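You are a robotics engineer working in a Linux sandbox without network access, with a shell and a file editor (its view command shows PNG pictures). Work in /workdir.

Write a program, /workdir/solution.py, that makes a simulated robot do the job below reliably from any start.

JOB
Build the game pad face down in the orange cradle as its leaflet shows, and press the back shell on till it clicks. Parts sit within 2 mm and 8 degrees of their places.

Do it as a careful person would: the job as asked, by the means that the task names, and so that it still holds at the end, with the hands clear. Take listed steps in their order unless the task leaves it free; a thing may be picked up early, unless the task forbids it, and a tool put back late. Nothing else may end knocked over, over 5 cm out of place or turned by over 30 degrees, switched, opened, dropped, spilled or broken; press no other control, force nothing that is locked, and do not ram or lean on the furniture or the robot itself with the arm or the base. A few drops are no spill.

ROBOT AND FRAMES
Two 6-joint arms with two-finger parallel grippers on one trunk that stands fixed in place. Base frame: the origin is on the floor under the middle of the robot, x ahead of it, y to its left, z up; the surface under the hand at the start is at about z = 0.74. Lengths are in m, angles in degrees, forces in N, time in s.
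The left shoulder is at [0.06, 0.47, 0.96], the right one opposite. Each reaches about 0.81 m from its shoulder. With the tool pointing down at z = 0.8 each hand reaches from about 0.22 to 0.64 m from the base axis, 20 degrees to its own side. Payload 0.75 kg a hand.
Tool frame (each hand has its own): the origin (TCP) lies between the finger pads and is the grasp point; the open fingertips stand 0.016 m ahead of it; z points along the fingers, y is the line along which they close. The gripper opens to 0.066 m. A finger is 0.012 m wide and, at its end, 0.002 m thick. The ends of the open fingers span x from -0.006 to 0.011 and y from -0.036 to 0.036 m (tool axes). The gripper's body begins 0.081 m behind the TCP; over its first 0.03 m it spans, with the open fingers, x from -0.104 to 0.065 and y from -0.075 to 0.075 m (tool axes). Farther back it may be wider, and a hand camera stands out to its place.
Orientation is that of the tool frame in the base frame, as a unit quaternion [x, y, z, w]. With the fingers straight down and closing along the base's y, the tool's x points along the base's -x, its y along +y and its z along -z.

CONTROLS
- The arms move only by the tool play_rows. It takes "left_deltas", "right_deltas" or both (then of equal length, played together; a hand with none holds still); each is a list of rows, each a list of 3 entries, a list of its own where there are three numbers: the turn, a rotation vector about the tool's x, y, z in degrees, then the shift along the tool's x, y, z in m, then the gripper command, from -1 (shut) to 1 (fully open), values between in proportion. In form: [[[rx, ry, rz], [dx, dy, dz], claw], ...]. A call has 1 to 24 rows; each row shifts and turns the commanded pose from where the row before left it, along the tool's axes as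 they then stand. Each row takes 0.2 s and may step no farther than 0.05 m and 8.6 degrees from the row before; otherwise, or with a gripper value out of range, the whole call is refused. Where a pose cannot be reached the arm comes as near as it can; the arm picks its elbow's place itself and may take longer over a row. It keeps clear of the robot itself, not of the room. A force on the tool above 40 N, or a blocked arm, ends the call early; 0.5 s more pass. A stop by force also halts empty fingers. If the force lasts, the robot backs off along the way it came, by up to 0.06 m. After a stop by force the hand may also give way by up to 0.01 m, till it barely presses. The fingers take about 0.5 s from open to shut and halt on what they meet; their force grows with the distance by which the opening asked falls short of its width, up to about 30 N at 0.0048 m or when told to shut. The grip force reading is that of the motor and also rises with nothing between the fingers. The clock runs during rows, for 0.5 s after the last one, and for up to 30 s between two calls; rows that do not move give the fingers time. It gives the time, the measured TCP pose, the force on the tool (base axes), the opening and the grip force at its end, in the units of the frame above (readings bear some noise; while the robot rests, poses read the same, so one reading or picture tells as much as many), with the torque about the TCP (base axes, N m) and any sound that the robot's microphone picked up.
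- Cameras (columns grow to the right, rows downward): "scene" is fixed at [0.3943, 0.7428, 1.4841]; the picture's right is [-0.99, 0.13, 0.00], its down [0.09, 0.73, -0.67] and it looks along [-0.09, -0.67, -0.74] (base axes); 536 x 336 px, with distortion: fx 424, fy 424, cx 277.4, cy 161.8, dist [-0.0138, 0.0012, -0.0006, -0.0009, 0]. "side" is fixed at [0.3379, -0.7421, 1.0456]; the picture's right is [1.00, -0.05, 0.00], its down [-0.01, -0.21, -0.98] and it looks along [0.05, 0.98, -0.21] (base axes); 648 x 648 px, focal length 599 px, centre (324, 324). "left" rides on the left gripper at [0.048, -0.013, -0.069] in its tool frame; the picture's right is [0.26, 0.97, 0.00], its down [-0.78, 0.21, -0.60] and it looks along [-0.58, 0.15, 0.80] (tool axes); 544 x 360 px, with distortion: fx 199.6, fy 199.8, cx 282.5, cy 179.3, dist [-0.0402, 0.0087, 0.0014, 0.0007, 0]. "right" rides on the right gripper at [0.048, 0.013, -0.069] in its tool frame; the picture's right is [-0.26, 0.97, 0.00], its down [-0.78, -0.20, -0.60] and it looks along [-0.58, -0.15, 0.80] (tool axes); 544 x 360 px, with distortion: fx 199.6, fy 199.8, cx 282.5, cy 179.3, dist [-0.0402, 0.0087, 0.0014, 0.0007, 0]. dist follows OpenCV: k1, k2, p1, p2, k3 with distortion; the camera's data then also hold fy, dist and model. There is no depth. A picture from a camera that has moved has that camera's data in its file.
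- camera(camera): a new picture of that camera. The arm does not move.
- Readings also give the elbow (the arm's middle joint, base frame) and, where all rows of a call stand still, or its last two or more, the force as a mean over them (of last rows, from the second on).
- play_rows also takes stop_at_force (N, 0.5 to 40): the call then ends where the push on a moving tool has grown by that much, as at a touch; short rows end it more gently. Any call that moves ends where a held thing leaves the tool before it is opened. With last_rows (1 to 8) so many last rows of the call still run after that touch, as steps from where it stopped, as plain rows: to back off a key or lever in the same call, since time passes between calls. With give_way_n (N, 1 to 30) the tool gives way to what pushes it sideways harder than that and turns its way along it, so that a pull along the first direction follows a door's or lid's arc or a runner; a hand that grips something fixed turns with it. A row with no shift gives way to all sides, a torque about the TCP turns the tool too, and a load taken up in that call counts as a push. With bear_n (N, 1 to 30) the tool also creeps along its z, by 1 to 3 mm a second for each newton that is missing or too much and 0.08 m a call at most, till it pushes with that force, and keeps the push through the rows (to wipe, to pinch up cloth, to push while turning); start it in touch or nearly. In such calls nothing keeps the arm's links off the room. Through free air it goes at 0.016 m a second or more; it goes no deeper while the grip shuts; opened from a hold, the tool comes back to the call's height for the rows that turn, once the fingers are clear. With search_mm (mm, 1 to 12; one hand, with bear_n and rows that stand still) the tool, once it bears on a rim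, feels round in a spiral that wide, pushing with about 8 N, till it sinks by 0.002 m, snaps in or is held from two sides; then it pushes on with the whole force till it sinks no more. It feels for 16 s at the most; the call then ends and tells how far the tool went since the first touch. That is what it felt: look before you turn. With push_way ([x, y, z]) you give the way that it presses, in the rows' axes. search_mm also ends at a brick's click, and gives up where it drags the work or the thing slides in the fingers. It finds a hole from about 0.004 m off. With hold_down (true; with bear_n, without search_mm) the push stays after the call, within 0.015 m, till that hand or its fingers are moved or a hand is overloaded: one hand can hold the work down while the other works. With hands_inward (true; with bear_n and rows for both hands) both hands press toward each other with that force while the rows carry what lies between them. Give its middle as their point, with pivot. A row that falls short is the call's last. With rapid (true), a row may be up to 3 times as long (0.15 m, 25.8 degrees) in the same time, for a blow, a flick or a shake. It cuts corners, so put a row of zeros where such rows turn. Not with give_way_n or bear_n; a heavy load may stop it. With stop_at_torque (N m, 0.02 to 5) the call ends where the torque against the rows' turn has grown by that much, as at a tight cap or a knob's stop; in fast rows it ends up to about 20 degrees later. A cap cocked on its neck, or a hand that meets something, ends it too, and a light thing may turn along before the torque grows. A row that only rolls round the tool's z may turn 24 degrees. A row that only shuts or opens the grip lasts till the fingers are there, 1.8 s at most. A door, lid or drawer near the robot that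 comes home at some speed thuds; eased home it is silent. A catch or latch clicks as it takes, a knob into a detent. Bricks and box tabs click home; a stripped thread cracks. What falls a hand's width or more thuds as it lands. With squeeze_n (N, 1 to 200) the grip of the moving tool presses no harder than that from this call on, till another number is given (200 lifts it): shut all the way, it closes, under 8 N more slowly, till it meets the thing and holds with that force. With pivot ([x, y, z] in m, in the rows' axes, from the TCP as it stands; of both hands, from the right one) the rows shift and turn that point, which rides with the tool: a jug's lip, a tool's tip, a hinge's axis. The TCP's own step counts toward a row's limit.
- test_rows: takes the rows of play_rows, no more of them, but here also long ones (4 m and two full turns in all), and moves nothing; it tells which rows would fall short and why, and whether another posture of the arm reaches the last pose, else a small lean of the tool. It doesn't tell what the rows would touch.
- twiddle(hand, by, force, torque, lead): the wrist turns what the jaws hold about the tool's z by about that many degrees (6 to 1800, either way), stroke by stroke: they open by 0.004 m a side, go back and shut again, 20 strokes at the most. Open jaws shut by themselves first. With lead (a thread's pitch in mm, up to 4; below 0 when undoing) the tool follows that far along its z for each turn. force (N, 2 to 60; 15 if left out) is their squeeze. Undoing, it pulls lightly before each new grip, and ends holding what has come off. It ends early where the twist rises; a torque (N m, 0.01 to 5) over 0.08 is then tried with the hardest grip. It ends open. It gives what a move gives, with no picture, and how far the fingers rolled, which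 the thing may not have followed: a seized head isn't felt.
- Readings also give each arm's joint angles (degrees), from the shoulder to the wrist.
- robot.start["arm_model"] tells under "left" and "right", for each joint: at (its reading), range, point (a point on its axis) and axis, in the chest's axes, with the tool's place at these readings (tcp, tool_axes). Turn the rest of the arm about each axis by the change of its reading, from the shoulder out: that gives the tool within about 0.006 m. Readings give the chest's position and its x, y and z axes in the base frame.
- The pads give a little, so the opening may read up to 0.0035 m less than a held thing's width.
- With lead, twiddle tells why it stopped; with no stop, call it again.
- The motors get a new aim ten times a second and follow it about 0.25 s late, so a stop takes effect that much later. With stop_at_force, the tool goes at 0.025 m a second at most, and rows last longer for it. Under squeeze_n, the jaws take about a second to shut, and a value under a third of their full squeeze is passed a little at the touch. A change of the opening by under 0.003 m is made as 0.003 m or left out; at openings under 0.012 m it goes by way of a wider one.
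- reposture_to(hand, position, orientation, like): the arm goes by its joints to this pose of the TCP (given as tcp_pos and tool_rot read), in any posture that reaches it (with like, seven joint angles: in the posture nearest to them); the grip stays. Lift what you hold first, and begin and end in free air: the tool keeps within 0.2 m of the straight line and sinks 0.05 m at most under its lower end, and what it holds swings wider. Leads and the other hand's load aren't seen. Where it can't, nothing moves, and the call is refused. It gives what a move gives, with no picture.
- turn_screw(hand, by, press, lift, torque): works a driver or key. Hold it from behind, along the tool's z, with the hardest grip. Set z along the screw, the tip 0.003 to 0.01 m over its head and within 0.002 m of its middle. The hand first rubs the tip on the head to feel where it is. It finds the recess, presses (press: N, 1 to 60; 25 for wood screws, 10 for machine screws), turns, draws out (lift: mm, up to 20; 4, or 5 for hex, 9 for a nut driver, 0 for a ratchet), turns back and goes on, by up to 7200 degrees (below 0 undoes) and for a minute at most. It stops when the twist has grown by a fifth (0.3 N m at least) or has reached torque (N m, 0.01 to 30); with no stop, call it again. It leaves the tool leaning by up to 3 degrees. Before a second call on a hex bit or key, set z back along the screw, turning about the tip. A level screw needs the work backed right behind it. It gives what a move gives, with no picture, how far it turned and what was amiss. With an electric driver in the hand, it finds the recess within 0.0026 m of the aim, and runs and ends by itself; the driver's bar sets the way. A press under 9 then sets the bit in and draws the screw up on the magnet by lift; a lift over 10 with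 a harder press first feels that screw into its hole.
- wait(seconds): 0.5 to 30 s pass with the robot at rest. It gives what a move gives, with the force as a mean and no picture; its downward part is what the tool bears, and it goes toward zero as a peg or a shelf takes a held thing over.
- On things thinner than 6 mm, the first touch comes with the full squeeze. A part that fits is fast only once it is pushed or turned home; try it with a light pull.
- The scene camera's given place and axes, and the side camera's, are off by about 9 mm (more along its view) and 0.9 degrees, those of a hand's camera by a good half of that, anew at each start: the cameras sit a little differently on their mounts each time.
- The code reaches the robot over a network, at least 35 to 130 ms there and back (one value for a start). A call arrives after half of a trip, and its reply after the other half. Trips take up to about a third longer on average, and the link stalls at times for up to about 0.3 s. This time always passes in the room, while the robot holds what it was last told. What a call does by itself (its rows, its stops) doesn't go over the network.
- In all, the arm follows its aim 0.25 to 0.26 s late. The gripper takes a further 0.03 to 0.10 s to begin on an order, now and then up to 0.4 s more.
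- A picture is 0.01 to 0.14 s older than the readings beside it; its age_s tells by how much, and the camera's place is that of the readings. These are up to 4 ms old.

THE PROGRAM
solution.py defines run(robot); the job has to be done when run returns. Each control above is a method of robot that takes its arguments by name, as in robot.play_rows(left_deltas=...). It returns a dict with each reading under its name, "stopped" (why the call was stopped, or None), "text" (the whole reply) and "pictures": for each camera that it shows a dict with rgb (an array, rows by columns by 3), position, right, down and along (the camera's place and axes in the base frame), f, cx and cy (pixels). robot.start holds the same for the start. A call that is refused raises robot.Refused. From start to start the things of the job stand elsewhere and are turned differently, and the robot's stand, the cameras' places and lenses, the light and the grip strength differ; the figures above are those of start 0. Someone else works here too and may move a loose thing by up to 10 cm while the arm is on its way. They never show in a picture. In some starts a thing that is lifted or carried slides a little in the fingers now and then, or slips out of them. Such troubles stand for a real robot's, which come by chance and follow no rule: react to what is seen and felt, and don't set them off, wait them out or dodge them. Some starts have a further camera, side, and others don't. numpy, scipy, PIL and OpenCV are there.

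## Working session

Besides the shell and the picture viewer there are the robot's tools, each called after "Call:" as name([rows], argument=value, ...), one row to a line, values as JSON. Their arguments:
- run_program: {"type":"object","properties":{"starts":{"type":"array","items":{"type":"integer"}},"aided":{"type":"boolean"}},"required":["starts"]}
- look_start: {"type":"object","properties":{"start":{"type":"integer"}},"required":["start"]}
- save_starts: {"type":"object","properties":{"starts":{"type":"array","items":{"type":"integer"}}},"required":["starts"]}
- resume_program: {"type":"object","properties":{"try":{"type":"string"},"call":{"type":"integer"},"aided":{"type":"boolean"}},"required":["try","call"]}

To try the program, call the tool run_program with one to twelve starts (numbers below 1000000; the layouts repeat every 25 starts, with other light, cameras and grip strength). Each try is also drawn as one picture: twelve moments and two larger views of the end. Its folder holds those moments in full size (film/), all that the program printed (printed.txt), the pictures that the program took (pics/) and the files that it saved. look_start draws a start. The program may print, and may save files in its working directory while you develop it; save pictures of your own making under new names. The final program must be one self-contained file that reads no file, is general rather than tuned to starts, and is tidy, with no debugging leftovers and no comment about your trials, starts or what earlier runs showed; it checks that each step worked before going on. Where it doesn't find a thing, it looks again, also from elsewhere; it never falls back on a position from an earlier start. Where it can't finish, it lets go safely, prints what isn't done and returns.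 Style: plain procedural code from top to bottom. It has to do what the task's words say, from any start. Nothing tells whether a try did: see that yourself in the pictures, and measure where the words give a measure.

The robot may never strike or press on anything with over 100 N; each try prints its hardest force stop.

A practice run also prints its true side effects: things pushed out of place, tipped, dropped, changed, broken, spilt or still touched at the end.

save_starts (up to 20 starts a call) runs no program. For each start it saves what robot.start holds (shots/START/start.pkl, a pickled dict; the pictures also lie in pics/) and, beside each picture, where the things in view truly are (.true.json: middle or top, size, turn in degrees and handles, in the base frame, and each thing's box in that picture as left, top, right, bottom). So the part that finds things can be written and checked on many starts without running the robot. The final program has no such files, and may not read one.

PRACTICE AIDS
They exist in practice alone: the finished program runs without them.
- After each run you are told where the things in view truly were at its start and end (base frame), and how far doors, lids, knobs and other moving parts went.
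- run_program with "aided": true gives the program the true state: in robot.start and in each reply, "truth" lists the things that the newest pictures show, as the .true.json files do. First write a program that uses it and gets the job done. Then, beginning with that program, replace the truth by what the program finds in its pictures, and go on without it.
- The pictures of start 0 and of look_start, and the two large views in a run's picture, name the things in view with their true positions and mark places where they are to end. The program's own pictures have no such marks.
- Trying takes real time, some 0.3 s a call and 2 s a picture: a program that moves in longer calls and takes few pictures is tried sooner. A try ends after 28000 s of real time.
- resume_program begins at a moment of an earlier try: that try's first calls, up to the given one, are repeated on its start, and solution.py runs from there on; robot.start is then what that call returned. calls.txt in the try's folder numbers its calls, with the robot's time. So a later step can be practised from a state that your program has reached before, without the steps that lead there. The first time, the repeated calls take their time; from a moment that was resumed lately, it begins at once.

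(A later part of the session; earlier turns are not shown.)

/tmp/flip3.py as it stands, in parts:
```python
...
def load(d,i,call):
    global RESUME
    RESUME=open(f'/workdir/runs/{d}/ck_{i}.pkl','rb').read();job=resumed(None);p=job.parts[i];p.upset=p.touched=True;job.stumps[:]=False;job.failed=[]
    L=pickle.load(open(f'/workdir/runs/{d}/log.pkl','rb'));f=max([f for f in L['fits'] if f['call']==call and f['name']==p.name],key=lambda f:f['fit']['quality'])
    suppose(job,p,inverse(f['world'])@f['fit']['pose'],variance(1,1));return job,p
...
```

```bash
cd /workdir && cat exp/letgo_stat.py; python - <<'E'
import pickle
d=pickle.load(open('/tmp/letgo.pkl','rb'))
for r in d:
    if r[2]-r[3]>0.0007 or r[2]-r[3]>0.7: print(r)
print(d[0])
E
```

```text
import glob,pickle,re,numpy as np
OUT=[]
for f in sorted(glob.glob('runs/*/log.pkl')):
    if int(f[5:8])<20: continue
    try: C=pickle.load(open(f,'rb'))['calls'];N=open(f[:-7]+'notes.txt').read().splitlines()
    except Exception: continue
    ev=[(int(m[1]),m[2]) for l in N if (m:=re.match(r'\[(\d+)\] ((?:plan|RESULT|put down|REVIEW) .*)',l))]
    prev=None
    for i,c in enumerate(C):
        r=c[2]
        if c[0]=='play_rows' and prev and 'squeeze_n' in c[1]:
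            h='left' if 'left_deltas' in c[1] else 'right';ask=(c[1][h+'_deltas'][0][2]+1)*33
            if prev[h+'_gripper_force']>7 and ask>5 and ask<65:
                plan=[t for k,t in ev if k<=i and t[:4]=='plan'][-1:];nxt=[t for k,t in ev if k>=i-1][:1]
                if plan and nxt and nxt[0][:6]=='RESULT':
                    OUT.append((f[5:-8],i,ask,r[h+'_gripper_width']*1e3,np.linalg.norm(np.subtract(r[h+'_tcp_pos'],prev[h+'_tcp_pos']))*1e3,r['time_s']-prev['time_s'],plan[0],nxt[0]))
        if c[0]!='camera' and 'left_tcp_pos' in r: prev=r
pickle.dump(OUT,open('/tmp/letgo.pkl','wb'))
print(len(OUT),'short',np.percentile([o[2]-o[3] for o in OUT],(1,10,50,90,97,99)).round(1),'shift',np.percentile([o[4] for o in OUT],(50,90,97,99)).round(1))
for o in OUT:
    if o[2]-o[3]>0.7 or o[4]>2.2: print(o[0],o[1],*[round(x,1) for x in o[2:6]],re.sub(r' g\d.* lean',' lean',o[6][5:].split(' tilt')[0]),re.search('True|False|unseen',o[7])[0])
('020_start113', 35, 61.4, 60.8, np.float64(2.6776855677992226), 1.0, 'plan front shell left (0, 0, 9, 0, 58) lean -10 cost 0.47 spot None q [-47.  33. 104.  -9.  35.  39.]', 'RESULT front shell True [-0.11  0.09  0.05  0.15  0.17  0.5 ] TRUE [463, 35, 763] y-90 t0')
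('020_start113', 59, 18.500000000000004, 18.0, np.float64(0.4123105625617408), 1.0, 'plan first menu key left (0, 0, 12.6, 90, 15) lean 10 cost 0.14 spot None q [-42.  48.  74.   2.  68.  12.]', 'RESULT first menu key True [ 0.02 -0.09 -0.09 -0.01 -0.03 -0.08] TRUE [452, 45, 755] y-91 t0')
('020_start113', 84, 12.799999999999999, 12.200000000000001, np.float64(1.5165750888103395), 1.0, 'plan second menu key left (0, 0, 12.6, 0, 9.4) lean -10 cost 0.31 spot None q [-22.  41.  86.  -7.  61. 148.]', 'RESULT second menu key True [ 0.02  0.13 -0.01  0.05 -0.01  0.38] TRUE [452, 26, 755] y90 t0')
('020_start113', 137, 18.2, 17.6, np.float64(2.831960451701261), 1.0999999999999943, 'plan orange button right (0, 0, 13.4, 0, 15) lean -40 cost 3.26 spot None q [ 46.  53.  72. -51.  47.  97.]', 'RESULT orange button True [ 0.06 -0.04  0.06  0.   -0.06  0.07] TRUE [473, 90, 755] y99 t0')
('020_start113', 191, 18.2, 18.0, np.float64(2.8913664589601713), 1.3000000000000114, 'plan white button left (0, 0, 13.4, 0, 15) lean 0 cost 0.07 spot None q [-30.  43.  83.  -0.  54. -10.]', 'RESULT white button True [ 0.19  0.03  0.25 -0.03 -0.14  0.46] TRUE [454, 91, 755] y-129 t0')
('020_start113', 217, 18.2, 17.6, np.float64(1.6733200530682173), 1.0, 'plan purple button right (0, 0, 13.4, 0, 15) lean -27 cost 1.90 spot None q [ 49.  48.  77. -34.  48.  86.]', 'RESULT purple button True [ 0.34 -0.14  0.   -0.07 -0.13 -0.11] TRUE [453, 70, 755] y-122 t0')
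('020_start113', 250, 39.8, 39.199999999999996, np.float64(2.517935662402894), 1.0, 'plan menu contact pad left (0, 6.5, 1, 90, 36) lean -10 cost 0.67 spot None q [-70.  51.  69.  17.  75. -85.]', 'RESULT menu contact pad True [ 1.23 -0.32 -0.19 -0.09  0.11  0.98] TRUE [458, 35, 765] y-90 t1')
('020_start113', 303, 41.20000000000001, 41.0, np.float64(1.772004514666917), 1.0, 'plan button contact pad left (0, 10, 1, 90, 38) lean -10 cost 1.49 spot None q [-56.  28. 116. -12.  43. 133.]', 'RESULT button contact pad True [ 0.03  0.24 -0.33  0.09  0.17  1.19] TRUE [463, 80, 765] y-91 t0')
('020_start113', 327, 17.5, 17.3, np.float64(1.500000000000005), 1.0, 'plan circuit board left (0, 11, 7, 0, 13.8) lean -19 cost 0.49 spot None q [-67.  52.  66.  -8.  44.  22.]', 'RESULT circuit board True [ 0.99  0.01  0.05 -0.27 -0.03  0.06] TRUE [463, 35, 772] y-90 t0')
('020_start113', 347, 61.7, 61.199999999999996, np.float64(2.5159491250818977), 1.0, 'plan back shell left (-20, 0, 9, 0, 58) lean -19 cost 0.83 spot None q [-57.  57.  58. -12.  49.  34.]', 'RESULT back shell True [-0.02 -0.09  0.5  -0.1   0.19  0.94] TRUE [462, 35, 775] y-90 t0')
('020_start114', 185, 18.3, 17.8, np.float64(2.240535650240856), 1.1000000000000227, 'plan teal button left (0, 0, 13.4, 0, 15) lean 27 cost 1.13 spot None q [ -38.   58.   58.  -13.   39. -153.]', 'RESULT teal button True [-0.05  0.   -0.09 -0.06  0.03  0.49] TRUE [472, -30, 755] y-23 t0')
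('020_start115', 57, 12.899999999999999, 12.3, np.float64(1.6613247725836364), 1.2000000000000028, 'plan first menu key left (0, 0, 12.6, 0, 9.4) lean 27 cost 1.46 spot None q [-26.  47.  79. -34.  53. -80.]', 'RESULT first menu key True [-0.21  0.22  0.01  0.07  0.18  0.2 ] TRUE [502, -5, 755] y-90 t0')
('020_start115', 84, 12.899999999999999, 12.3, np.float64(1.8973665961009447), 1.7999999999999972, 'plan second menu key left (0, 0, 12.6, 0, 9.4) lean 34 cost 2.09 spot None q [-24.  60.  57. -26.  87. -44.]', 'RESULT second menu key True [-0.2   0.18 -0.04  0.02  0.12  0.3 ] TRUE [501, -24, 755] y-91 t0')
('020_start115', 140, 18.3, 17.7, np.float64(0.29999999999998084), 0.9000000000000057, 'plan orange button right (0, 0, 13.4, 0, 15) lean 40 cost 4.53 spot None q [ 29.  65.  48.  26.  31. 142.]', 'RESULT orange button True [ 0.03  0.46 -0.04  0.27  0.02  0.19] TRUE [523, 40, 755] y-75 t0')
('020_start115', 166, 18.3, 17.7, np.float64(0.6324555320336062), 1.0, 'plan teal button right (0, 0, 13.4, 0, 15) lean 34 cost 1.90 spot None q [ 27.  58.  59.  29.  35. 131.]', 'RESULT teal button True [-0.18  0.58 -0.27  0.36  0.05  0.13] TRUE [522, 20, 755] y-139 t0')
('020_start115', 224, 18.3, 17.7, np.float64(1.6583123951777359), 1.3000000000000114, 'plan purple button right (0, 0, 13.4, 0, 15) lean -27 cost 1.33 spot None q [  29.   52.   68.   13.   83. -154.]', 'RESULT purple button True [ 0.38  0.32  0.21  0.12 -0.17 -0.16] TRUE [503, 19, 755] y105 t0')
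('020_start115', 249, 39.6, 39.300000000000004, np.float64(1.2206555615733754), 1.1999999999999886, 'plan menu contact pad right (0, 3, 1, 90, 36) lean -27 cost 2.34 spot None q [ 71.  60.  53. -27.  77. 115.]', 'RESULT menu contact pad True [ 0.78 -0.08  0.17 -0.33  0.06  0.56] TRUE [508, -15, 765] y-90 t1')
('020_start116', 247, 18.099999999999998, 17.6, np.float64(0.45825756949558505), 1.099999999999966, 'plan purple button right (0, 0, 13.4, 0, 15) lean 10 cost 0.22 spot None q [ 30.  32. 106. -15.  42. -88.]', 'RESULT purple button True [-0.25  0.03 -0.18  0.09  0.1  -0.19] TRUE [503, -81, 755] y-40 t0')
('020_start116', 299, 41.800000000000004, 41.300000000000004, np.float64(1.2767145334803864), 1.0, 'plan direction contact pad right (0, 10, 1, 90, 38) lean 19 cost 2.83 spot None q [ 62.  63.  45. -19.  67. -99.]', 'RESULT direction contact pad True [-0.07  0.14  0.15  0.15 -0.17  0.8 ] TRUE [512, -160, 765] y-90 t0')
('020_start116', 322, 41.6, 41.300000000000004, np.float64(0.8944271909999166), 1.0, 'plan button contact pad right (0, 6, 1, 90, 38) lean 10 cost 1.01 spot None q [  63.   45.   79.  -12.   52. -104.]', 'RESULT button contact pad True [-0.12  0.2   0.18 -0.08  0.16  0.72] TRUE [513, -70, 765] y-90 t0')
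('020_start116', 348, 17.6, 17.1, np.float64(0.24494897427829085), 1.3000000000000114, 'plan circuit board right (0, 11, 7, 0, 13.8) lean 10 cost 0.58 spot None q [ 35.  22. 124.   7.  34. 117.]', 'RESULT circuit board True [ 0.76  0.12  0.16  0.09 -0.12  0.15] TRUE [513, -115, 772] y-90 t0')
('020_start118', 67, 12.799999999999999, 12.4, np.float64(1.1045361017187503), 1.7999999999999972, 'plan first menu key right (0, 0, 12.6, 0, 9.4) lean 19 cost 0.48 spot None q [28. 54. 62. 21. 61. 92.]', 'RESULT first menu key True [ 0.18  0.13 -0.07 -0.   -0.2  -0.16] TRUE [452, -5, 755] y-91 t0')
('020_start118', 91, 12.799999999999999, 12.4, np.float64(0.4898979485566355), 1.1000000000000227, 'plan second menu key left (0, 0, 12.6, 0, 9.4) lean -27 cost 1.07 spot None q [-39.  56.  60.  29.  53. -75.]', 'RESULT second menu key True [ 0.14  0.   -0.09  0.03 -0.04  0.17] TRUE [452, -24, 755] y-91 t0')
('020_start118', 316, 41.6, 41.099999999999994, np.float64(0.4582575694955835), 1.8999999999999773, 'plan direction contact pad right (0, 6, 1, 90, 38) lean 34 cost 2.16 spot None q [  65.   59.   59.  -21.   31. -145.]', 'RESULT direction contact pad True [0.03 0.04 0.09 0.01 0.13 0.71] TRUE [464, -60, 765] y-90 t0')
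('020_start118', 345, 41.7, 41.300000000000004, np.float64(2.2113344387495815), 1.0, 'plan button contact pad left (0, 6, 1, 90, 38) lean 10 cost 0.98 spot None q [-51.  48.  76. -11.  61. -62.]', 'RESULT button contact pad True [-0.08  0.26 -0.18  0.15 -0.13  1.03] TRUE [463, 29, 765] y90 t1')
('020_start118', 370, 31.499999999999996, 31.099999999999998, np.float64(1.4035668847618237), 1.0, 'plan circuit board right (0, 11, 7, 90, 27.8) lean -19 cost 0.94 spot None q [ 66.  31. 108. -29.  40. 100.]', 'RESULT circuit board True [ 0.17 -0.14  0.    0.05  0.03  0.13] TRUE [464, -15, 772] y-90 t0')
('020_start118', 392, 61.8, 61.400000000000006, np.float64(1.1704699910719971), 2.2000000000000455, 'plan back shell right (0, 0, 9, 0, 58) lean 19 cost 0.49 spot None q [ 55.  51.  70. -14.  73. -38.]', 'RESULT back shell True [-0.21  0.17 -0.03 -0.21  0.05  0.88] TRUE [463, -14, 775] y90 t0')
('020_start119', 193, 18.3, 17.7, np.float64(0.6164414002969333), 1.0, 'plan teal button right (0, 0, 13.4, 0, 15) lean 10 cost 0.35 spot None q [18. 51. 67.  1. 72.  6.]', 'RESULT teal button True [ 0.07  0.    0.07 -0.03 -0.04  0.01] TRUE [523, -80, 755] y-86 t0')
('020_start119', 246, 18.3, 17.7, np.float64(0.2449489742783418), 1.0, 'plan purple button right (0, 0, 13.4, 0, 15) lean 10 cost 0.19 spot None q [  29.   36.   97.  -12.   42. -115.]', 'RESULT purple button True [-0.29 -0.34 -0.24 -0.28  0.19  0.11] TRUE [503, -80, 755] y24 t0')
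('020_start119', 273, 39.7, 39.300000000000004, np.float64(2.3280893453645413), 1.0, 'plan menu contact pad right (0, 6.5, 1, 90, 36) lean -10 cost 0.34 spot None q [ 52.  39.  94. -12.  43.  68.]', 'RESULT menu contact pad True [ 1.05  0.12 -0.11 -0.11  0.18  1.17] TRUE [509, -115, 765] y-90 t1')
('020_start119', 382, 41.7, 41.300000000000004, np.float64(2.293468988235968), 1.0, 'plan button contact pad right (0, 10, 1, 90, 38) lean 10 cost 1.30 spot None q [  56.   41.   90.  -12.   44. -114.]', 'RESULT button contact pad True [ 0.03 -0.41  0.04  0.07 -0.09  0.78] TRUE [514, -69, 765] y-90 t0')
('020_start119', 410, 31.499999999999996, 31.0, np.float64(1.506651917331882), 1.2999999999999545, 'plan circuit board right (0, 11, 7, 90, 27.8) lean -10 cost 1.22 spot None q [ 58.  22. 130. -54.  26. 112.]', 'RESULT circuit board True [ 0.4  -0.6  -0.55 -0.21  0.18  0.  ] TRUE [514, -114, 772] y-90 t0')
('020_start120', 66, 18.500000000000004, 17.9, np.float64(1.3928388277184105), 1.5, 'plan first menu key left (0, 0, 12.6, 90, 15) lean 27 cost 3.65 spot None q [-30.  50.  73.  12.  31. 157.]', 'RESULT first menu key True [-0.11 -0.06  0.09  0.02  0.05 -0.39] TRUE [501, -5, 755] y-90 t0')
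('020_start120', 166, 18.3, 17.7, np.float64(1.7944358444926072), 1.299999999999983, 'plan orange button right (0, 0, 13.4, 0, 15) lean -40 cost 2.93 spot None q [ 63.  41.  99. -45.  61. 134.]', 'RESULT orange button True [ 0.16  0.17  0.06 -0.03 -0.07  0.48] TRUE [523, 40, 755] y-138 t0')
('020_start120', 195, 18.3, 17.7, np.float64(1.555634918610419), 0.8999999999999773, 'plan teal button right (0, 0, 13.4, 0, 15) lean -34 cost 1.79 spot None q [ 21.  53.  69.  41.  43. -79.]', 'RESULT teal button True [ 0.12  0.18  0.16  0.15 -0.03 -0.06] TRUE [523, 20, 755] y-88 t0')
('020_start120', 290, 30.0, 29.7, np.float64(2.477902338672755), 1.0, 'plan menu contact pad right (7, 0, 1, 180, 26) lean -27 cost 1.89 spot None q [ 61.  48.  71.   0.  52. -20.]', 'RESULT menu contact pad True [ 0.21 -0.14  0.45  0.01  0.24  0.77] TRUE [509, -15, 765] y-89 t1')
('020_start120', 364, 41.800000000000004, 41.4, np.float64(1.3564659966250454), 1.8000000000000114, 'plan button contact pad left (0, 6, 1, 90, 38) lean 27 cost 1.42 spot None q [-53.  45.  81. -11.  64. -44.]', 'RESULT button contact pad True [-0.01 -0.43  0.19 -0.09  0.11  0.48] TRUE [513, 31, 765] y90 t1')
('020_start121', 162, 18.3, 17.8, np.float64(0.6324555320337187), 1.0, 'plan orange button right (0, 0, 13.4, 0, 15) lean -34 cost 2.78 spot None q [39. 62. 50. -7. 34. 12.]', 'RESULT orange button True [ 0.48  0.03  0.21  0.04 -0.19 -0.01] TRUE [523, -11, 755] y-95 t0')
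('020_start121', 186, 18.3, 17.8, np.float64(1.4696938456699093), 1.099999999999966, 'plan teal button right (0, 0, 13.4, 0, 15) lean 19 cost 0.69 spot None q [64. 51. 69. -3. 79. -9.]', 'RESULT teal button True [-0.16  0.01  0.09 -0.01  0.07  0.11] TRUE [523, -30, 755] y-131 t0')
('020_start121', 212, 18.3, 17.8, np.float64(3.1128764832545954), 1.0, 'plan white button right (0, 0, 13.4, 0, 15) lean 34 cost 2.17 spot None q [ 29.  62.  52.  24.  37. 139.]', 'RESULT white button True [-0.04  0.08 -0.03  0.04  0.04  0.38] TRUE [503, -10, 755] y-177 t0')
('020_start121', 235, 18.3, 17.8, np.float64(2.557342370508905), 1.1000000000000227, 'plan purple button right (0, 0, 13.4, 0, 15) lean 19 cost 0.70 spot None q [ 46.  30. 112.  28.  44.  62.]', 'RESULT purple button True [ 0.4  -0.08  0.   -0.01 -0.16 -0.08] TRUE [503, -30, 755] y-113 t0')
('020_start122', 126, 12.899999999999999, 12.3, np.float64(0.6164414002968658), 1.0, 'plan second menu key right (0, 0, 12.6, 0, 9.4) lean -40 cost 3.70 spot None q [59. 62. 53.  3. 25. -4.]', 'RESULT second menu key True [-0.15 -0.05 -0.   -0.03  0.08  0.32] TRUE [453, -125, 755] y-90 t0')
('020_start122', 252, 17.7, 17.2, np.float64(1.1224972160321824), 1.0, 'plan white button right (0, 0, 13.4, 0, 15) lean 10 cost 0.28 spot None q [ 36.  57.  55.   6.  59. 147.]', 'RESULT white button True [ 0.17  0.01 -0.14 -0.07 -0.09  0.04] TRUE [453, -60, 755] y92 t0')
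('020_start122', 299, 39.0, 38.9, np.float64(2.2583179581272517), 1.0, 'plan menu contact pad right (0, 6.5, 1, 270, 36) lean -19 cost 1.88 spot None q [  63.   32.  104.    2.   44. -108.]', 'RESULT menu contact pad True [ 0.29  0.23  0.15  0.06 -0.29  0.82] TRUE [457, -115, 765] y-90 t1')
('020_start122', 404, 61.7, 61.400000000000006, np.float64(1.2083045973594355), 1.0, 'plan back shell right (0, 0, 9, 0, 58) lean 10 cost 0.15 spot None q [ 43.  29. 113. -11.  45. -42.]', 'RESULT back shell True [ 0.57 -0.06  0.13 -0.37  0.19  1.04] TRUE [464, -114, 775] y-90 t0')
('020_start123', 84, 12.799999999999999, 12.4, np.float64(0.8124038404635407), 1.1999999999999886, 'plan first menu key left (0, 0, 12.6, 0, 9.4) lean 34 cost 2.17 spot None q [-43.  44.  90. -48.  45. -75.]', 'RESULT first menu key True [-0.1   0.02 -0.03 -0.02  0.12  0.25] TRUE [502, -6, 755] y-90 t0')
('020_start123', 117, 12.799999999999999, 12.4, np.float64(2.002498439450026), 1.4000000000000057, 'plan second menu key left (0, 0, 12.6, 0, 9.4) lean 40 cost 3.71 spot None q [-45.  50.  81.  58.  27.  96.]', 'RESULT second menu key True [ 0.26 -0.22 -0.02 -0.04 -0.21  0.5 ] TRUE [502, -24, 755] y-90 t0')
< truncated lines 69-376 >
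...g8 c0.0 lean 19 tilt 0 cost 0.77 spot None q [-65.  50.  70.  21.  52. -72.]', 'RESULT orange button True [-0.21 -0.25  0.1  -0.07  0.12  0.33] TRUE [523, 40, 755] y-56 t0')
('035_start440', 208, 17.799999999999997, 17.7, np.float64(1.6881943016133352), 1.3000000000000114, 'plan teal button right w15.0 g8 c0.0 lean 27 tilt 0 cost 2.85 spot None q [  36.   60.   52.  -17.   44. -144.]', 'RESULT teal button True [ 0.06  0.11 -0.06  0.03 -0.05 -0.17] TRUE [523, 20, 755] y-132 t0')
('035_start440', 233, 17.799999999999997, 17.7, np.float64(1.5842979517754823), 1.3000000000000114, 'plan white button right w15.0 g8 c0.0 lean 27 tilt 0 cost 3.08 spot None q [  30.   60.   53.  -15.   43. -148.]', 'RESULT white button True [-0.31 -0.09  0.23 -0.01  0.14 -0.03] TRUE [503, 40, 755] y58 t0')
('035_start440', 259, 17.799999999999997, 17.7, np.float64(1.4491376746189375), 1.2999999999999545, 'plan purple button right w15.0 g8 c0.0 lean 27 tilt 0 cost 2.14 spot None q [ 41.  51.  70. -14.  82. 153.]', 'RESULT purple button True [ 0.12 -0.16 -0.01 -0.06 -0.12 -0.36] TRUE [502, 21, 755] y15 t0')
('035_start441', 76, 18.000000000000004, 17.9, np.float64(1.3601470508735232), 1.0, 'plan first menu key right w15.0 g8 c0.0 lean 0 tilt 0 cost 0.22 spot None q [ 47.  52.  65.  -0.  64. -18.]', 'RESULT first menu key True [ 0.33  0.12  0.14  0.06  0.07 -0.31] TRUE [502, -105, 755] y90 t0')
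('035_start441', 106, 12.399999999999999, 12.3, np.float64(0.22360679774996053), 1.3000000000000114, 'plan second menu key right w9.4 g8 c0.0 lean 0 tilt 0 cost 0.05 spot None q [ 27.  45.  78.   0.  57. -78.]', 'RESULT second menu key True [-0.37 -0.01 -0.2   0.    0.25  0.22] TRUE [503, -124, 755] y89 t0')
('035_start441', 131, 33.1, 33.0, np.float64(1.135781669160081), 1.3000000000000114, 'plan direction key right w30.0 g8 c0.0 lean 27 tilt 0 cost 3.60 spot None q [ 34.  65.  42.   6.  46. -12.]', 'RESULT direction key True [ 0.28  0.09 -0.34  0.21 -0.02  0.6 ] TRUE [514, -160, 755] y-180 t0')
('035_start441', 256, 39.3, 39.199999999999996, np.float64(1.8165902124585425), 1.3000000000000114, 'plan menu contact pad right w36.0 g8 c0.0 lean 10 tilt 0 cost 0.16 spot None q [ 58.  36.  98. -13.  42.  68.]', 'RESULT menu contact pad True [ 0.74  0.18  0.09 -0.02  0.04  0.47] TRUE [508, -115, 765] y-90 t1')
('035_start441', 360, 40.10000000000001, 39.800000000000004, np.float64(0.5916079783099246), 1.3000000000000114, 'plan direction contact pad right w38.0 g8 c0.7 lean 19 tilt 11 cost 1.15 spot None q [ 65.  56.  57.   5.  60. 153.]', 'RESULT direction contact pad True [ 0.04 -0.48 -0.2  -0.16 -0.02  0.35] TRUE [513, -159, 765] y90 t1')
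('035_start441', 387, 40.10000000000001, 39.800000000000004, np.float64(0.17320508075686863), 1.2999999999999545, 'plan button contact pad right w38.0 g8 c0.7 lean 10 tilt 0 cost 0.99 spot None q [54. 53. 64.  9. 69. 55.]', 'RESULT button contact pad True [0.04 0.78 0.37 0.13 0.13 0.29] TRUE [513, -70, 765] y91 t1')
('035_start441', 413, 31.199999999999996, 31.099999999999998, np.float64(0.9000000000000181), 1.0, 'plan circuit board right w27.8 g8 c0.0 lean 10 tilt 5 cost 0.75 spot None q [ 44.  21. 127. -22.  30.  61.]', 'RESULT circuit board True [ 0.83 -0.64 -0.34 -0.16  0.3  -0.19] TRUE [513, -115, 772] y-90 t0')
('035_start442', 184, 17.799999999999997, 17.7, np.float64(1.479864858694855), 1.0, 'plan orange button left w15.0 g8 c0.0 lean 27 tilt 0 cost 1.86 spot None q [-40.  58.  57.  -1.  39.   2.]', 'RESULT orange button True [ 0.09 -0.07  0.17  0.08 -0.01  0.45] TRUE [473, -10, 755] y12 t0')
('035_start442', 209, 17.799999999999997, 17.7, np.float64(2.3430749027720084), 1.0, 'plan teal button left w15.0 g8 c0.0 lean 27 tilt 0 cost 3.58 spot None q [-47.  65.  43.  15.  48. 147.]', 'RESULT teal button True [ 0.24 -0.02  0.01 -0.02 -0.18  0.1 ] TRUE [473, -30, 755] y167 t0')
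('035_start442', 237, 17.799999999999997, 17.7, np.float64(1.2247448713915758), 1.0, 'plan white button right w15.0 g8 c0.0 lean 19 tilt 0 cost 0.68 spot None q [ 43.  26. 121.  -2.  52.  -3.]', 'RESULT white button True [ 0.22 -0.12 -0.03 -0.08 -0.17  0.31] TRUE [453, -10, 755] y-177 t0')
('035_start442', 262, 17.799999999999997, 17.7, np.float64(1.643167672515564), 1.2000000000000455, 'plan purple button right w15.0 g8 c0.0 lean 27 tilt 0 cost 2.99 spot None q [  42.   61.   50.   -7.   42. -166.]', 'RESULT purple button True [ 0.2  -0.   -0.03 -0.01 -0.09 -0.03] TRUE [453, -30, 755] y-150 t0')
('035_start443', 184, 17.799999999999997, 17.7, np.float64(0.7071067811865237), 1.3000000000000114, 'plan teal button right w15.0 g8 c0.0 lean 34 tilt 0 cost 4.45 spot None q [38. 63. 49. -4. 34.  7.]', 'RESULT teal button True [0.17 0.33 0.32 0.24 0.05 0.37] TRUE [473, 20, 755] y156 t0')
('035_start443', 218, 17.9, 17.8, np.float64(1.8493242008906288), 1.3000000000000114, 'plan white button right w15.0 g8 c0.0 lean 19 tilt 0 cost 1.44 spot None q [30. 55. 60.  6. 83. 17.]', 'RESULT white button True [-0.06 -0.15 -0.09 -0.04 -0.02  0.34] TRUE [453, 41, 755] y50 t0')
('035_start444', 484, 40.0, 39.5, np.float64(0.17320508075687666), 1.1000000000000227, 'plan button contact pad right w38.0 g8 c0.7 lean 10 tilt 21 cost 2.38 spot None q [55. 49. 75. 27. 46. 40.]', 'RESULT button contact pad True [-0.09 -0.35  0.23 -0.15 -0.09  0.67] TRUE [513, -70, 765] y90 t1')
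('035_start449', 80, 18.099999999999998, 17.9, np.float64(0.994987437106608), 1.0, 'plan first menu key right w15.0 g8 c0.0 lean 19 tilt 0 cost 0.67 spot None q [56. 46. 79. 23. 53. 87.]', 'RESULT first menu key True [-0.17  0.03  0.   -0.04  0.07  0.38] TRUE [502, -56, 755] y90 t0')
('035_start449', 129, 18.099999999999998, 17.9, np.float64(1.0816653826392009), 1.0, 'plan second menu key right w15.0 g8 c0.0 lean 10 tilt 0 cost 0.31 spot None q [61. 51. 68. 10. 67. 57.]', 'RESULT second menu key True [ 0.08 -0.02  0.15 -0.03 -0.03  0.14] TRUE [502, -75, 755] y-89 t0')
('035_start449', 174, 32.5, 32.300000000000004, np.float64(1.7233687939614892), 1.0, 'plan direction key right w30.0 g8 c0.0 lean 10 tilt 0 cost 0.24 spot None q [ 57.  56.  56. -10.  63.  62.]', 'RESULT direction key True [ 0.6   0.06 -0.01  0.03  0.02  0.3 ] TRUE [513, -110, 755] y0 t0')
('036_start400', 63, 39.3, 39.199999999999996, np.float64(0.1999999999999988), 2.200000000000003, 'plan menu contact pad left w36.0 g8 c0.1 lean 10 tilt 0 cost 0.51 spot None q [-63.  40.  91.  14.  49. -93.]', 'RESULT menu contact pad False [ 6.92 -0.09  0.04  0.17  0.01  0.21] TRUE [458, 35, 764] y-90 t9')
('036_start401', 148, 40.2, 39.800000000000004, np.float64(1.07238052947635), 1.299999999999983, 'plan direction contact pad right w38.0 g8 c0.2 lean 19 tilt 0 cost 1.16 spot None q [59. 59. 54.  0. 48. -0.]', 'RESULT direction contact pad True [ 0.01 -0.22 -0.02 -0.1   0.08  1.07] TRUE [464, -109, 765] y-90 t0')
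('036_start403', 107, 39.3, 39.199999999999996, np.float64(0.4242640687119881), 1.0, 'plan menu contact pad left w36.0 g8 c0.0 lean 19 tilt 0 cost 1.00 spot None q [-23.  57.  59.  -7.  82. -20.]', 'RESULT menu contact pad True [ 6.1   0.07 -0.04 -0.04  0.03 -0.23] TRUE [508, 35, 764] y-90 t9')
('036_start403', 245, 41.5, 41.2, np.float64(2.6191601707417056), 1.0, 'plan button contact pad left w38.0 g8 c0.7 lean 10 tilt 0 cost 1.24 spot None q [-51.  55.  60.   2.  75.   9.]', 'RESULT button contact pad True [ 0.03 -0.   -0.32  0.09  0.01  0.66] TRUE [513, 80, 765] y90 t0')
('036_start404', 77, 39.3, 39.1, np.float64(0.6164414002968973), 1.7999999999999972, 'plan menu contact pad right w36.0 g8 c0.0 lean 19 tilt 0 cost 0.76 spot None q [  55.   50.   72.  -15.   42. -140.]', 'RESULT menu contact pad True [ 4.61  0.38  0.03  0.06 -0.2  -0.12] TRUE [507, -65, 764] y-90 t6')
('036_start405', 126, 39.3, 39.199999999999996, np.float64(2.229349680960802), 1.3000000000000114, 'plan menu contact pad left w36.0 g8 c0.0 lean 27 tilt 0 cost 1.60 spot None q [-30.  46.  85. -34.  55. -68.]', 'RESULT menu contact pad False [ 6.74 -0.12 -0.08 -0.07 -0.01 -0.43] TRUE [508, 36, 764] y-90 t9')
('037_start407', 78, 39.3, 39.1, np.float64(1.0295630140987133), 1.0999999999999943, 'plan menu contact pad right w36.0 g8 c0.0 lean 10 tilt 20 cost 1.12 spot None q [ 50.  31. 112.  39.  34.  19.]', 'RESULT menu contact pad True [ 6.49 -0.37 -0.35  0.23 -0.09  0.1 ] TRUE [458, -165, 764] y-90 t9')
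('037_start407', 186, 40.3, 40.0, np.float64(1.220655561573411), 1.3999999999999773, 'plan button contact pad right w38.0 g8 c0.2 lean 10 tilt 0 cost 0.52 spot None q [42. 48. 75.  8. 64. 40.]', 'RESULT button contact pad True [ 0.01  0.06 -0.15 -0.15  0.05  0.36] TRUE [464, -120, 765] y90 t0')
('037_start409', 231, 40.2, 39.699999999999996, np.float64(2.2891046284518977), 1.3999999999999773, 'plan button contact pad right w38.0 g8 c0.7 lean 19 tilt 0 cost 1.74 spot None q [60. 60. 51. -1. 50.  1.]', 'RESULT button contact pad True [ 0.4   2.88  0.04  0.43 -0.09  0.87] TRUE [463, -21, 765] y-90 t4')
('037_start411', 307, 31.099999999999998, 31.0, np.float64(0.33166247903550766), 1.3000000000000114, 'plan circuit board right w27.8 g8 c0.0 lean 10 tilt 0 cost 0.40 spot None q [ 54.  30. 110. -13.  33.  55.]', 'RESULT circuit board True [ 0.57 -0.68 -0.76 -0.53  0.41 -0.21] TRUE [464, -65, 772] y-90 t0')
('037_start413', 102, 29.6, 29.5, np.float64(1.2999999999999978), 1.200000000000017, 'plan menu contact pad left w26.0 g8 c0.0 lean 10 tilt 19 cost 0.76 spot None q [-65.  47.  75.   3.  67.  20.]', 'RESULT menu contact pad True [ 4.99  0.05 -0.08 -0.   -0.34 -0.05] TRUE [457, 35, 764] y-90 t6')
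('037_start413', 289, 31.199999999999996, 31.099999999999998, np.float64(1.5937377450510035), 1.3000000000000114, 'plan circuit board left w27.8 g8 c0.0 lean 19 tilt 0 cost 0.58 spot None q [-63.  51.  66.  21.  56. -75.]', 'RESULT circuit board True [ 0.54 -0.03  0.02 -0.27 -0.08  0.13] TRUE [463, 36, 772] y-90 t0')
('037_start414', 108, 39.3, 39.199999999999996, np.float64(0.14142135623729393), 1.8000000000000114, 'plan menu contact pad right w36.0 g8 c0.1 lean 10 tilt 0 cost 0.23 spot None q [52. 49. 72. -9. 53. 53.]', 'RESULT menu contact pad True [ 6.49  0.11  0.71  0.24 -0.01  0.06] TRUE [458, -65, 764] y-89 t8')
('037_start414', 156, 40.3, 40.099999999999994, np.float64(0.28284271247459764), 1.8000000000000114, 'plan direction contact pad right w38.0 g8 c0.7 lean 10 tilt 1 cost 0.84 spot None q [ 67.  51.  66.   3.  53. -20.]', 'RESULT direction contact pad True [0.46 1.9  0.09 0.11 0.01 0.85] TRUE [463, -110, 765] y90 t2')
('037_start415', 177, 40.2, 39.800000000000004, np.float64(2.256102834535616), 1.3000000000000114, 'plan direction contact pad right w38.0 g8 c0.7 lean 40 tilt 0 cost 7.35 spot None q [ 69.  67.  45. -29.  34.  43.]', 'RESULT direction contact pad True [ 0.06  2.89 -0.16  0.31 -0.08  0.69] TRUE [513, -61, 765] y90 t4')
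('037_start415', 230, 40.2, 39.800000000000004, np.float64(0.4358898943540408), 1.3000000000000114, 'plan button contact pad left w38.0 g8 c0.7 lean 19 tilt 0 cost 1.59 spot None q [-52.  53.  60.  19.  57. 114.]', 'RESULT button contact pad True [-0.25 -3.48 -0.16 -0.02  0.01  0.46] TRUE [513, 30, 765] y-90 t4')
('038_start406', 99, 38.2, 37.6, np.float64(1.3928388277184338), 1.1999999999999886, 'plan menu contact pad right w36.0 g8 c0.0 lean 10 tilt 0 cost 0.30 spot None q [ 36.  43.  85. -13.  51.  86.]', 'RESULT menu contact pad True [ 4.96  0.29 -1.15 -0.08  0.01  0.15] TRUE [458, -65, 764] y-91 t7')
('038_start406', 235, 40.5, 39.9, np.float64(0.6708203932499044), 1.3000000000000114, 'plan button contact pad right w38.0 g8 c0.2 lean 19 tilt 0 cost 0.81 spot None q [ 62.  52.  68. -21.  54.  78.]', 'RESULT button contact pad True [ 0.15 -0.03  0.34  0.04  0.07  1.26] TRUE [463, -20, 765] y-89 t0')
('038_start406', 283, 31.4, 31.2, np.float64(0.1732050807569087), 1.0, 'plan circuit board right w27.8 g8 c0.0 lean 10 tilt 22 cost 0.19 spot None q [44. 55. 59.  5. 77. 41.]', 'RESULT circuit board True [-0.02 -0.37 -0.43 -0.25  0.05  0.14] TRUE [463, -65, 772] y-90 t0')
('038_start416', 185, 39.5, 39.4, np.float64(2.012461179749845), 0.9000000000000057, 'plan menu contact pad right w36.0 g8 c0.1 lean 10 tilt 12 cost 0.33 spot None q [ 41.  48.  70. -10.  48. -97.]', 'RESULT menu contact pad True [ 4.75 -0.1   0.02  0.   -0.03  0.35] TRUE [508, -115, 764] y-90 t6')
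('038_start418', 140, 40.3, 40.0, np.float64(0.37416573867738073), 1.5, 'plan direction contact pad right w38.0 g8 c0.7 lean 34 tilt 0 cost 5.17 spot None q [ 72.  66.  44. -34.  53.  69.]', 'RESULT direction contact pad True [0.06 0.03 0.09 0.17 0.07 0.68] TRUE [464, -60, 765] y-90 t0')
('038_start418', 219, 41.400000000000006, 41.300000000000004, np.float64(2.0024984394500804), 1.1000000000000227, 'plan button contact pad left w38.0 g8 c0.7 lean 10 tilt 0 cost 1.05 spot None q [-34.  40.  92.  13.  50.  79.]', 'RESULT button contact pad True [-0.11 -0.31 -0.14  0.    0.08  0.44] TRUE [464, 31, 765] y90 t0')
('038_start418', 269, 31.099999999999998, 31.0, np.float64(0.6557438524301942), 2.1999999999999886, 'plan circuit board right w27.8 g8 c0.0 lean 27 tilt 26 cost 1.12 spot None q [51. 57. 53. -3. 71. 49.]', 'RESULT circuit board True [ 0.79  0.03 -0.05  0.09  0.05  0.35] TRUE [463, -15, 772] y-90 t0')
('038_start421', 182, 41.400000000000006, 41.300000000000004, np.float64(1.1575836902790257), 0.8999999999999773, 'plan direction contact pad right w38.0 g8 c0.7 lean 19 tilt 1 cost 1.47 spot None q [  62.   59.   53.   -9.   50. -152.]', 'RESULT direction contact pad True [ 0.16  0.01  0.02 -0.38 -0.16  0.16] TRUE [513, -109, 765] y-90 t0')
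('038_start421', 236, 41.400000000000006, 41.300000000000004, np.float64(1.6911534525287977), 1.3000000000000114, 'plan button contact pad right w38.0 g8 c0.7 lean 19 tilt 25 cost 5.12 spot None q [ 42.  46.  90.  66.  28. 111.]', 'RESULT button contact pad True [-0.04  0.07 -0.22 -0.    0.11  0.68] TRUE [514, -20, 765] y-91 t0')
('038_start423', 108, 29.6, 27.799999999999997, np.float64(2.1213203435596437), 1.3999999999999773, 'plan menu contact pad right w26.0 g8 c0.0 lean 27 tilt 40 cost 2.90 spot None q [50. 55. 61. -7. 45. 84.]', 'RESULT menu contact pad True [ 5.3   0.16  0.18  0.13 -0.14 -0.2 ] TRUE [507, -15, 764] y-90 t8')
('038_start423', 162, 41.1, 41.0, np.float64(0.8999999999999841), 1.299999999999983, 'plan direction contact pad right w38.0 g8 c0.2 lean 34 tilt 1 cost 3.21 spot None q [  65.   62.   53.  -28.   39. -130.]', 'RESULT direction contact pad True [-0.08 -0.88  0.08 -0.14 -0.01  0.7 ] TRUE [513, -60, 765] y-90 t1')
('020_start113', 35, 61.4, 60.8, np.float64(2.6776855677992226), 1.0, 'plan front shell left (0, 0, 9, 0, 58) lean -10 cost 0.47 spot None q [-47.  33. 104.  -9.  35.  39.]', 'RESULT front shell True [-0.11  0.09  0.05  0.15  0.17  0.5 ] TRUE [463, 35, 763] y-90 t0')
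```

```bash
cd /workdir && python - <<'E'
import pickle
d=pickle.load(open('/tmp/letgo.pkl','rb'))
for r in d:
    if r[2]-r[3]>0.75: print(r[0],r[1],round(r[2],1),round(r[3],1),round(r[4],1),r[6][5:45],'|',r[7][7:])
E
```

```text
021_start102 80 13.0 11.4 0.8 first menu key left (0, 0, 12.6, 0, 9.4) | first menu key unseen TRUE [421, -87, 772] y38 t30
021_start147 223 18.3 17.3 1.1 teal button right (0, 0, 13.4, 0, 15) le | teal button True [ 0.12  0.11  0.13  0.11 -0.18  0.03] TRUE [473, -80, 755] y108 t0
038_start423 108 29.6 27.8 2.1 menu contact pad right w26.0 g8 c0.0 lea | menu contact pad True [ 5.3   0.16  0.18  0.13 -0.14 -0.2 ] TRUE [507, -15, 764] y-90 t8
```

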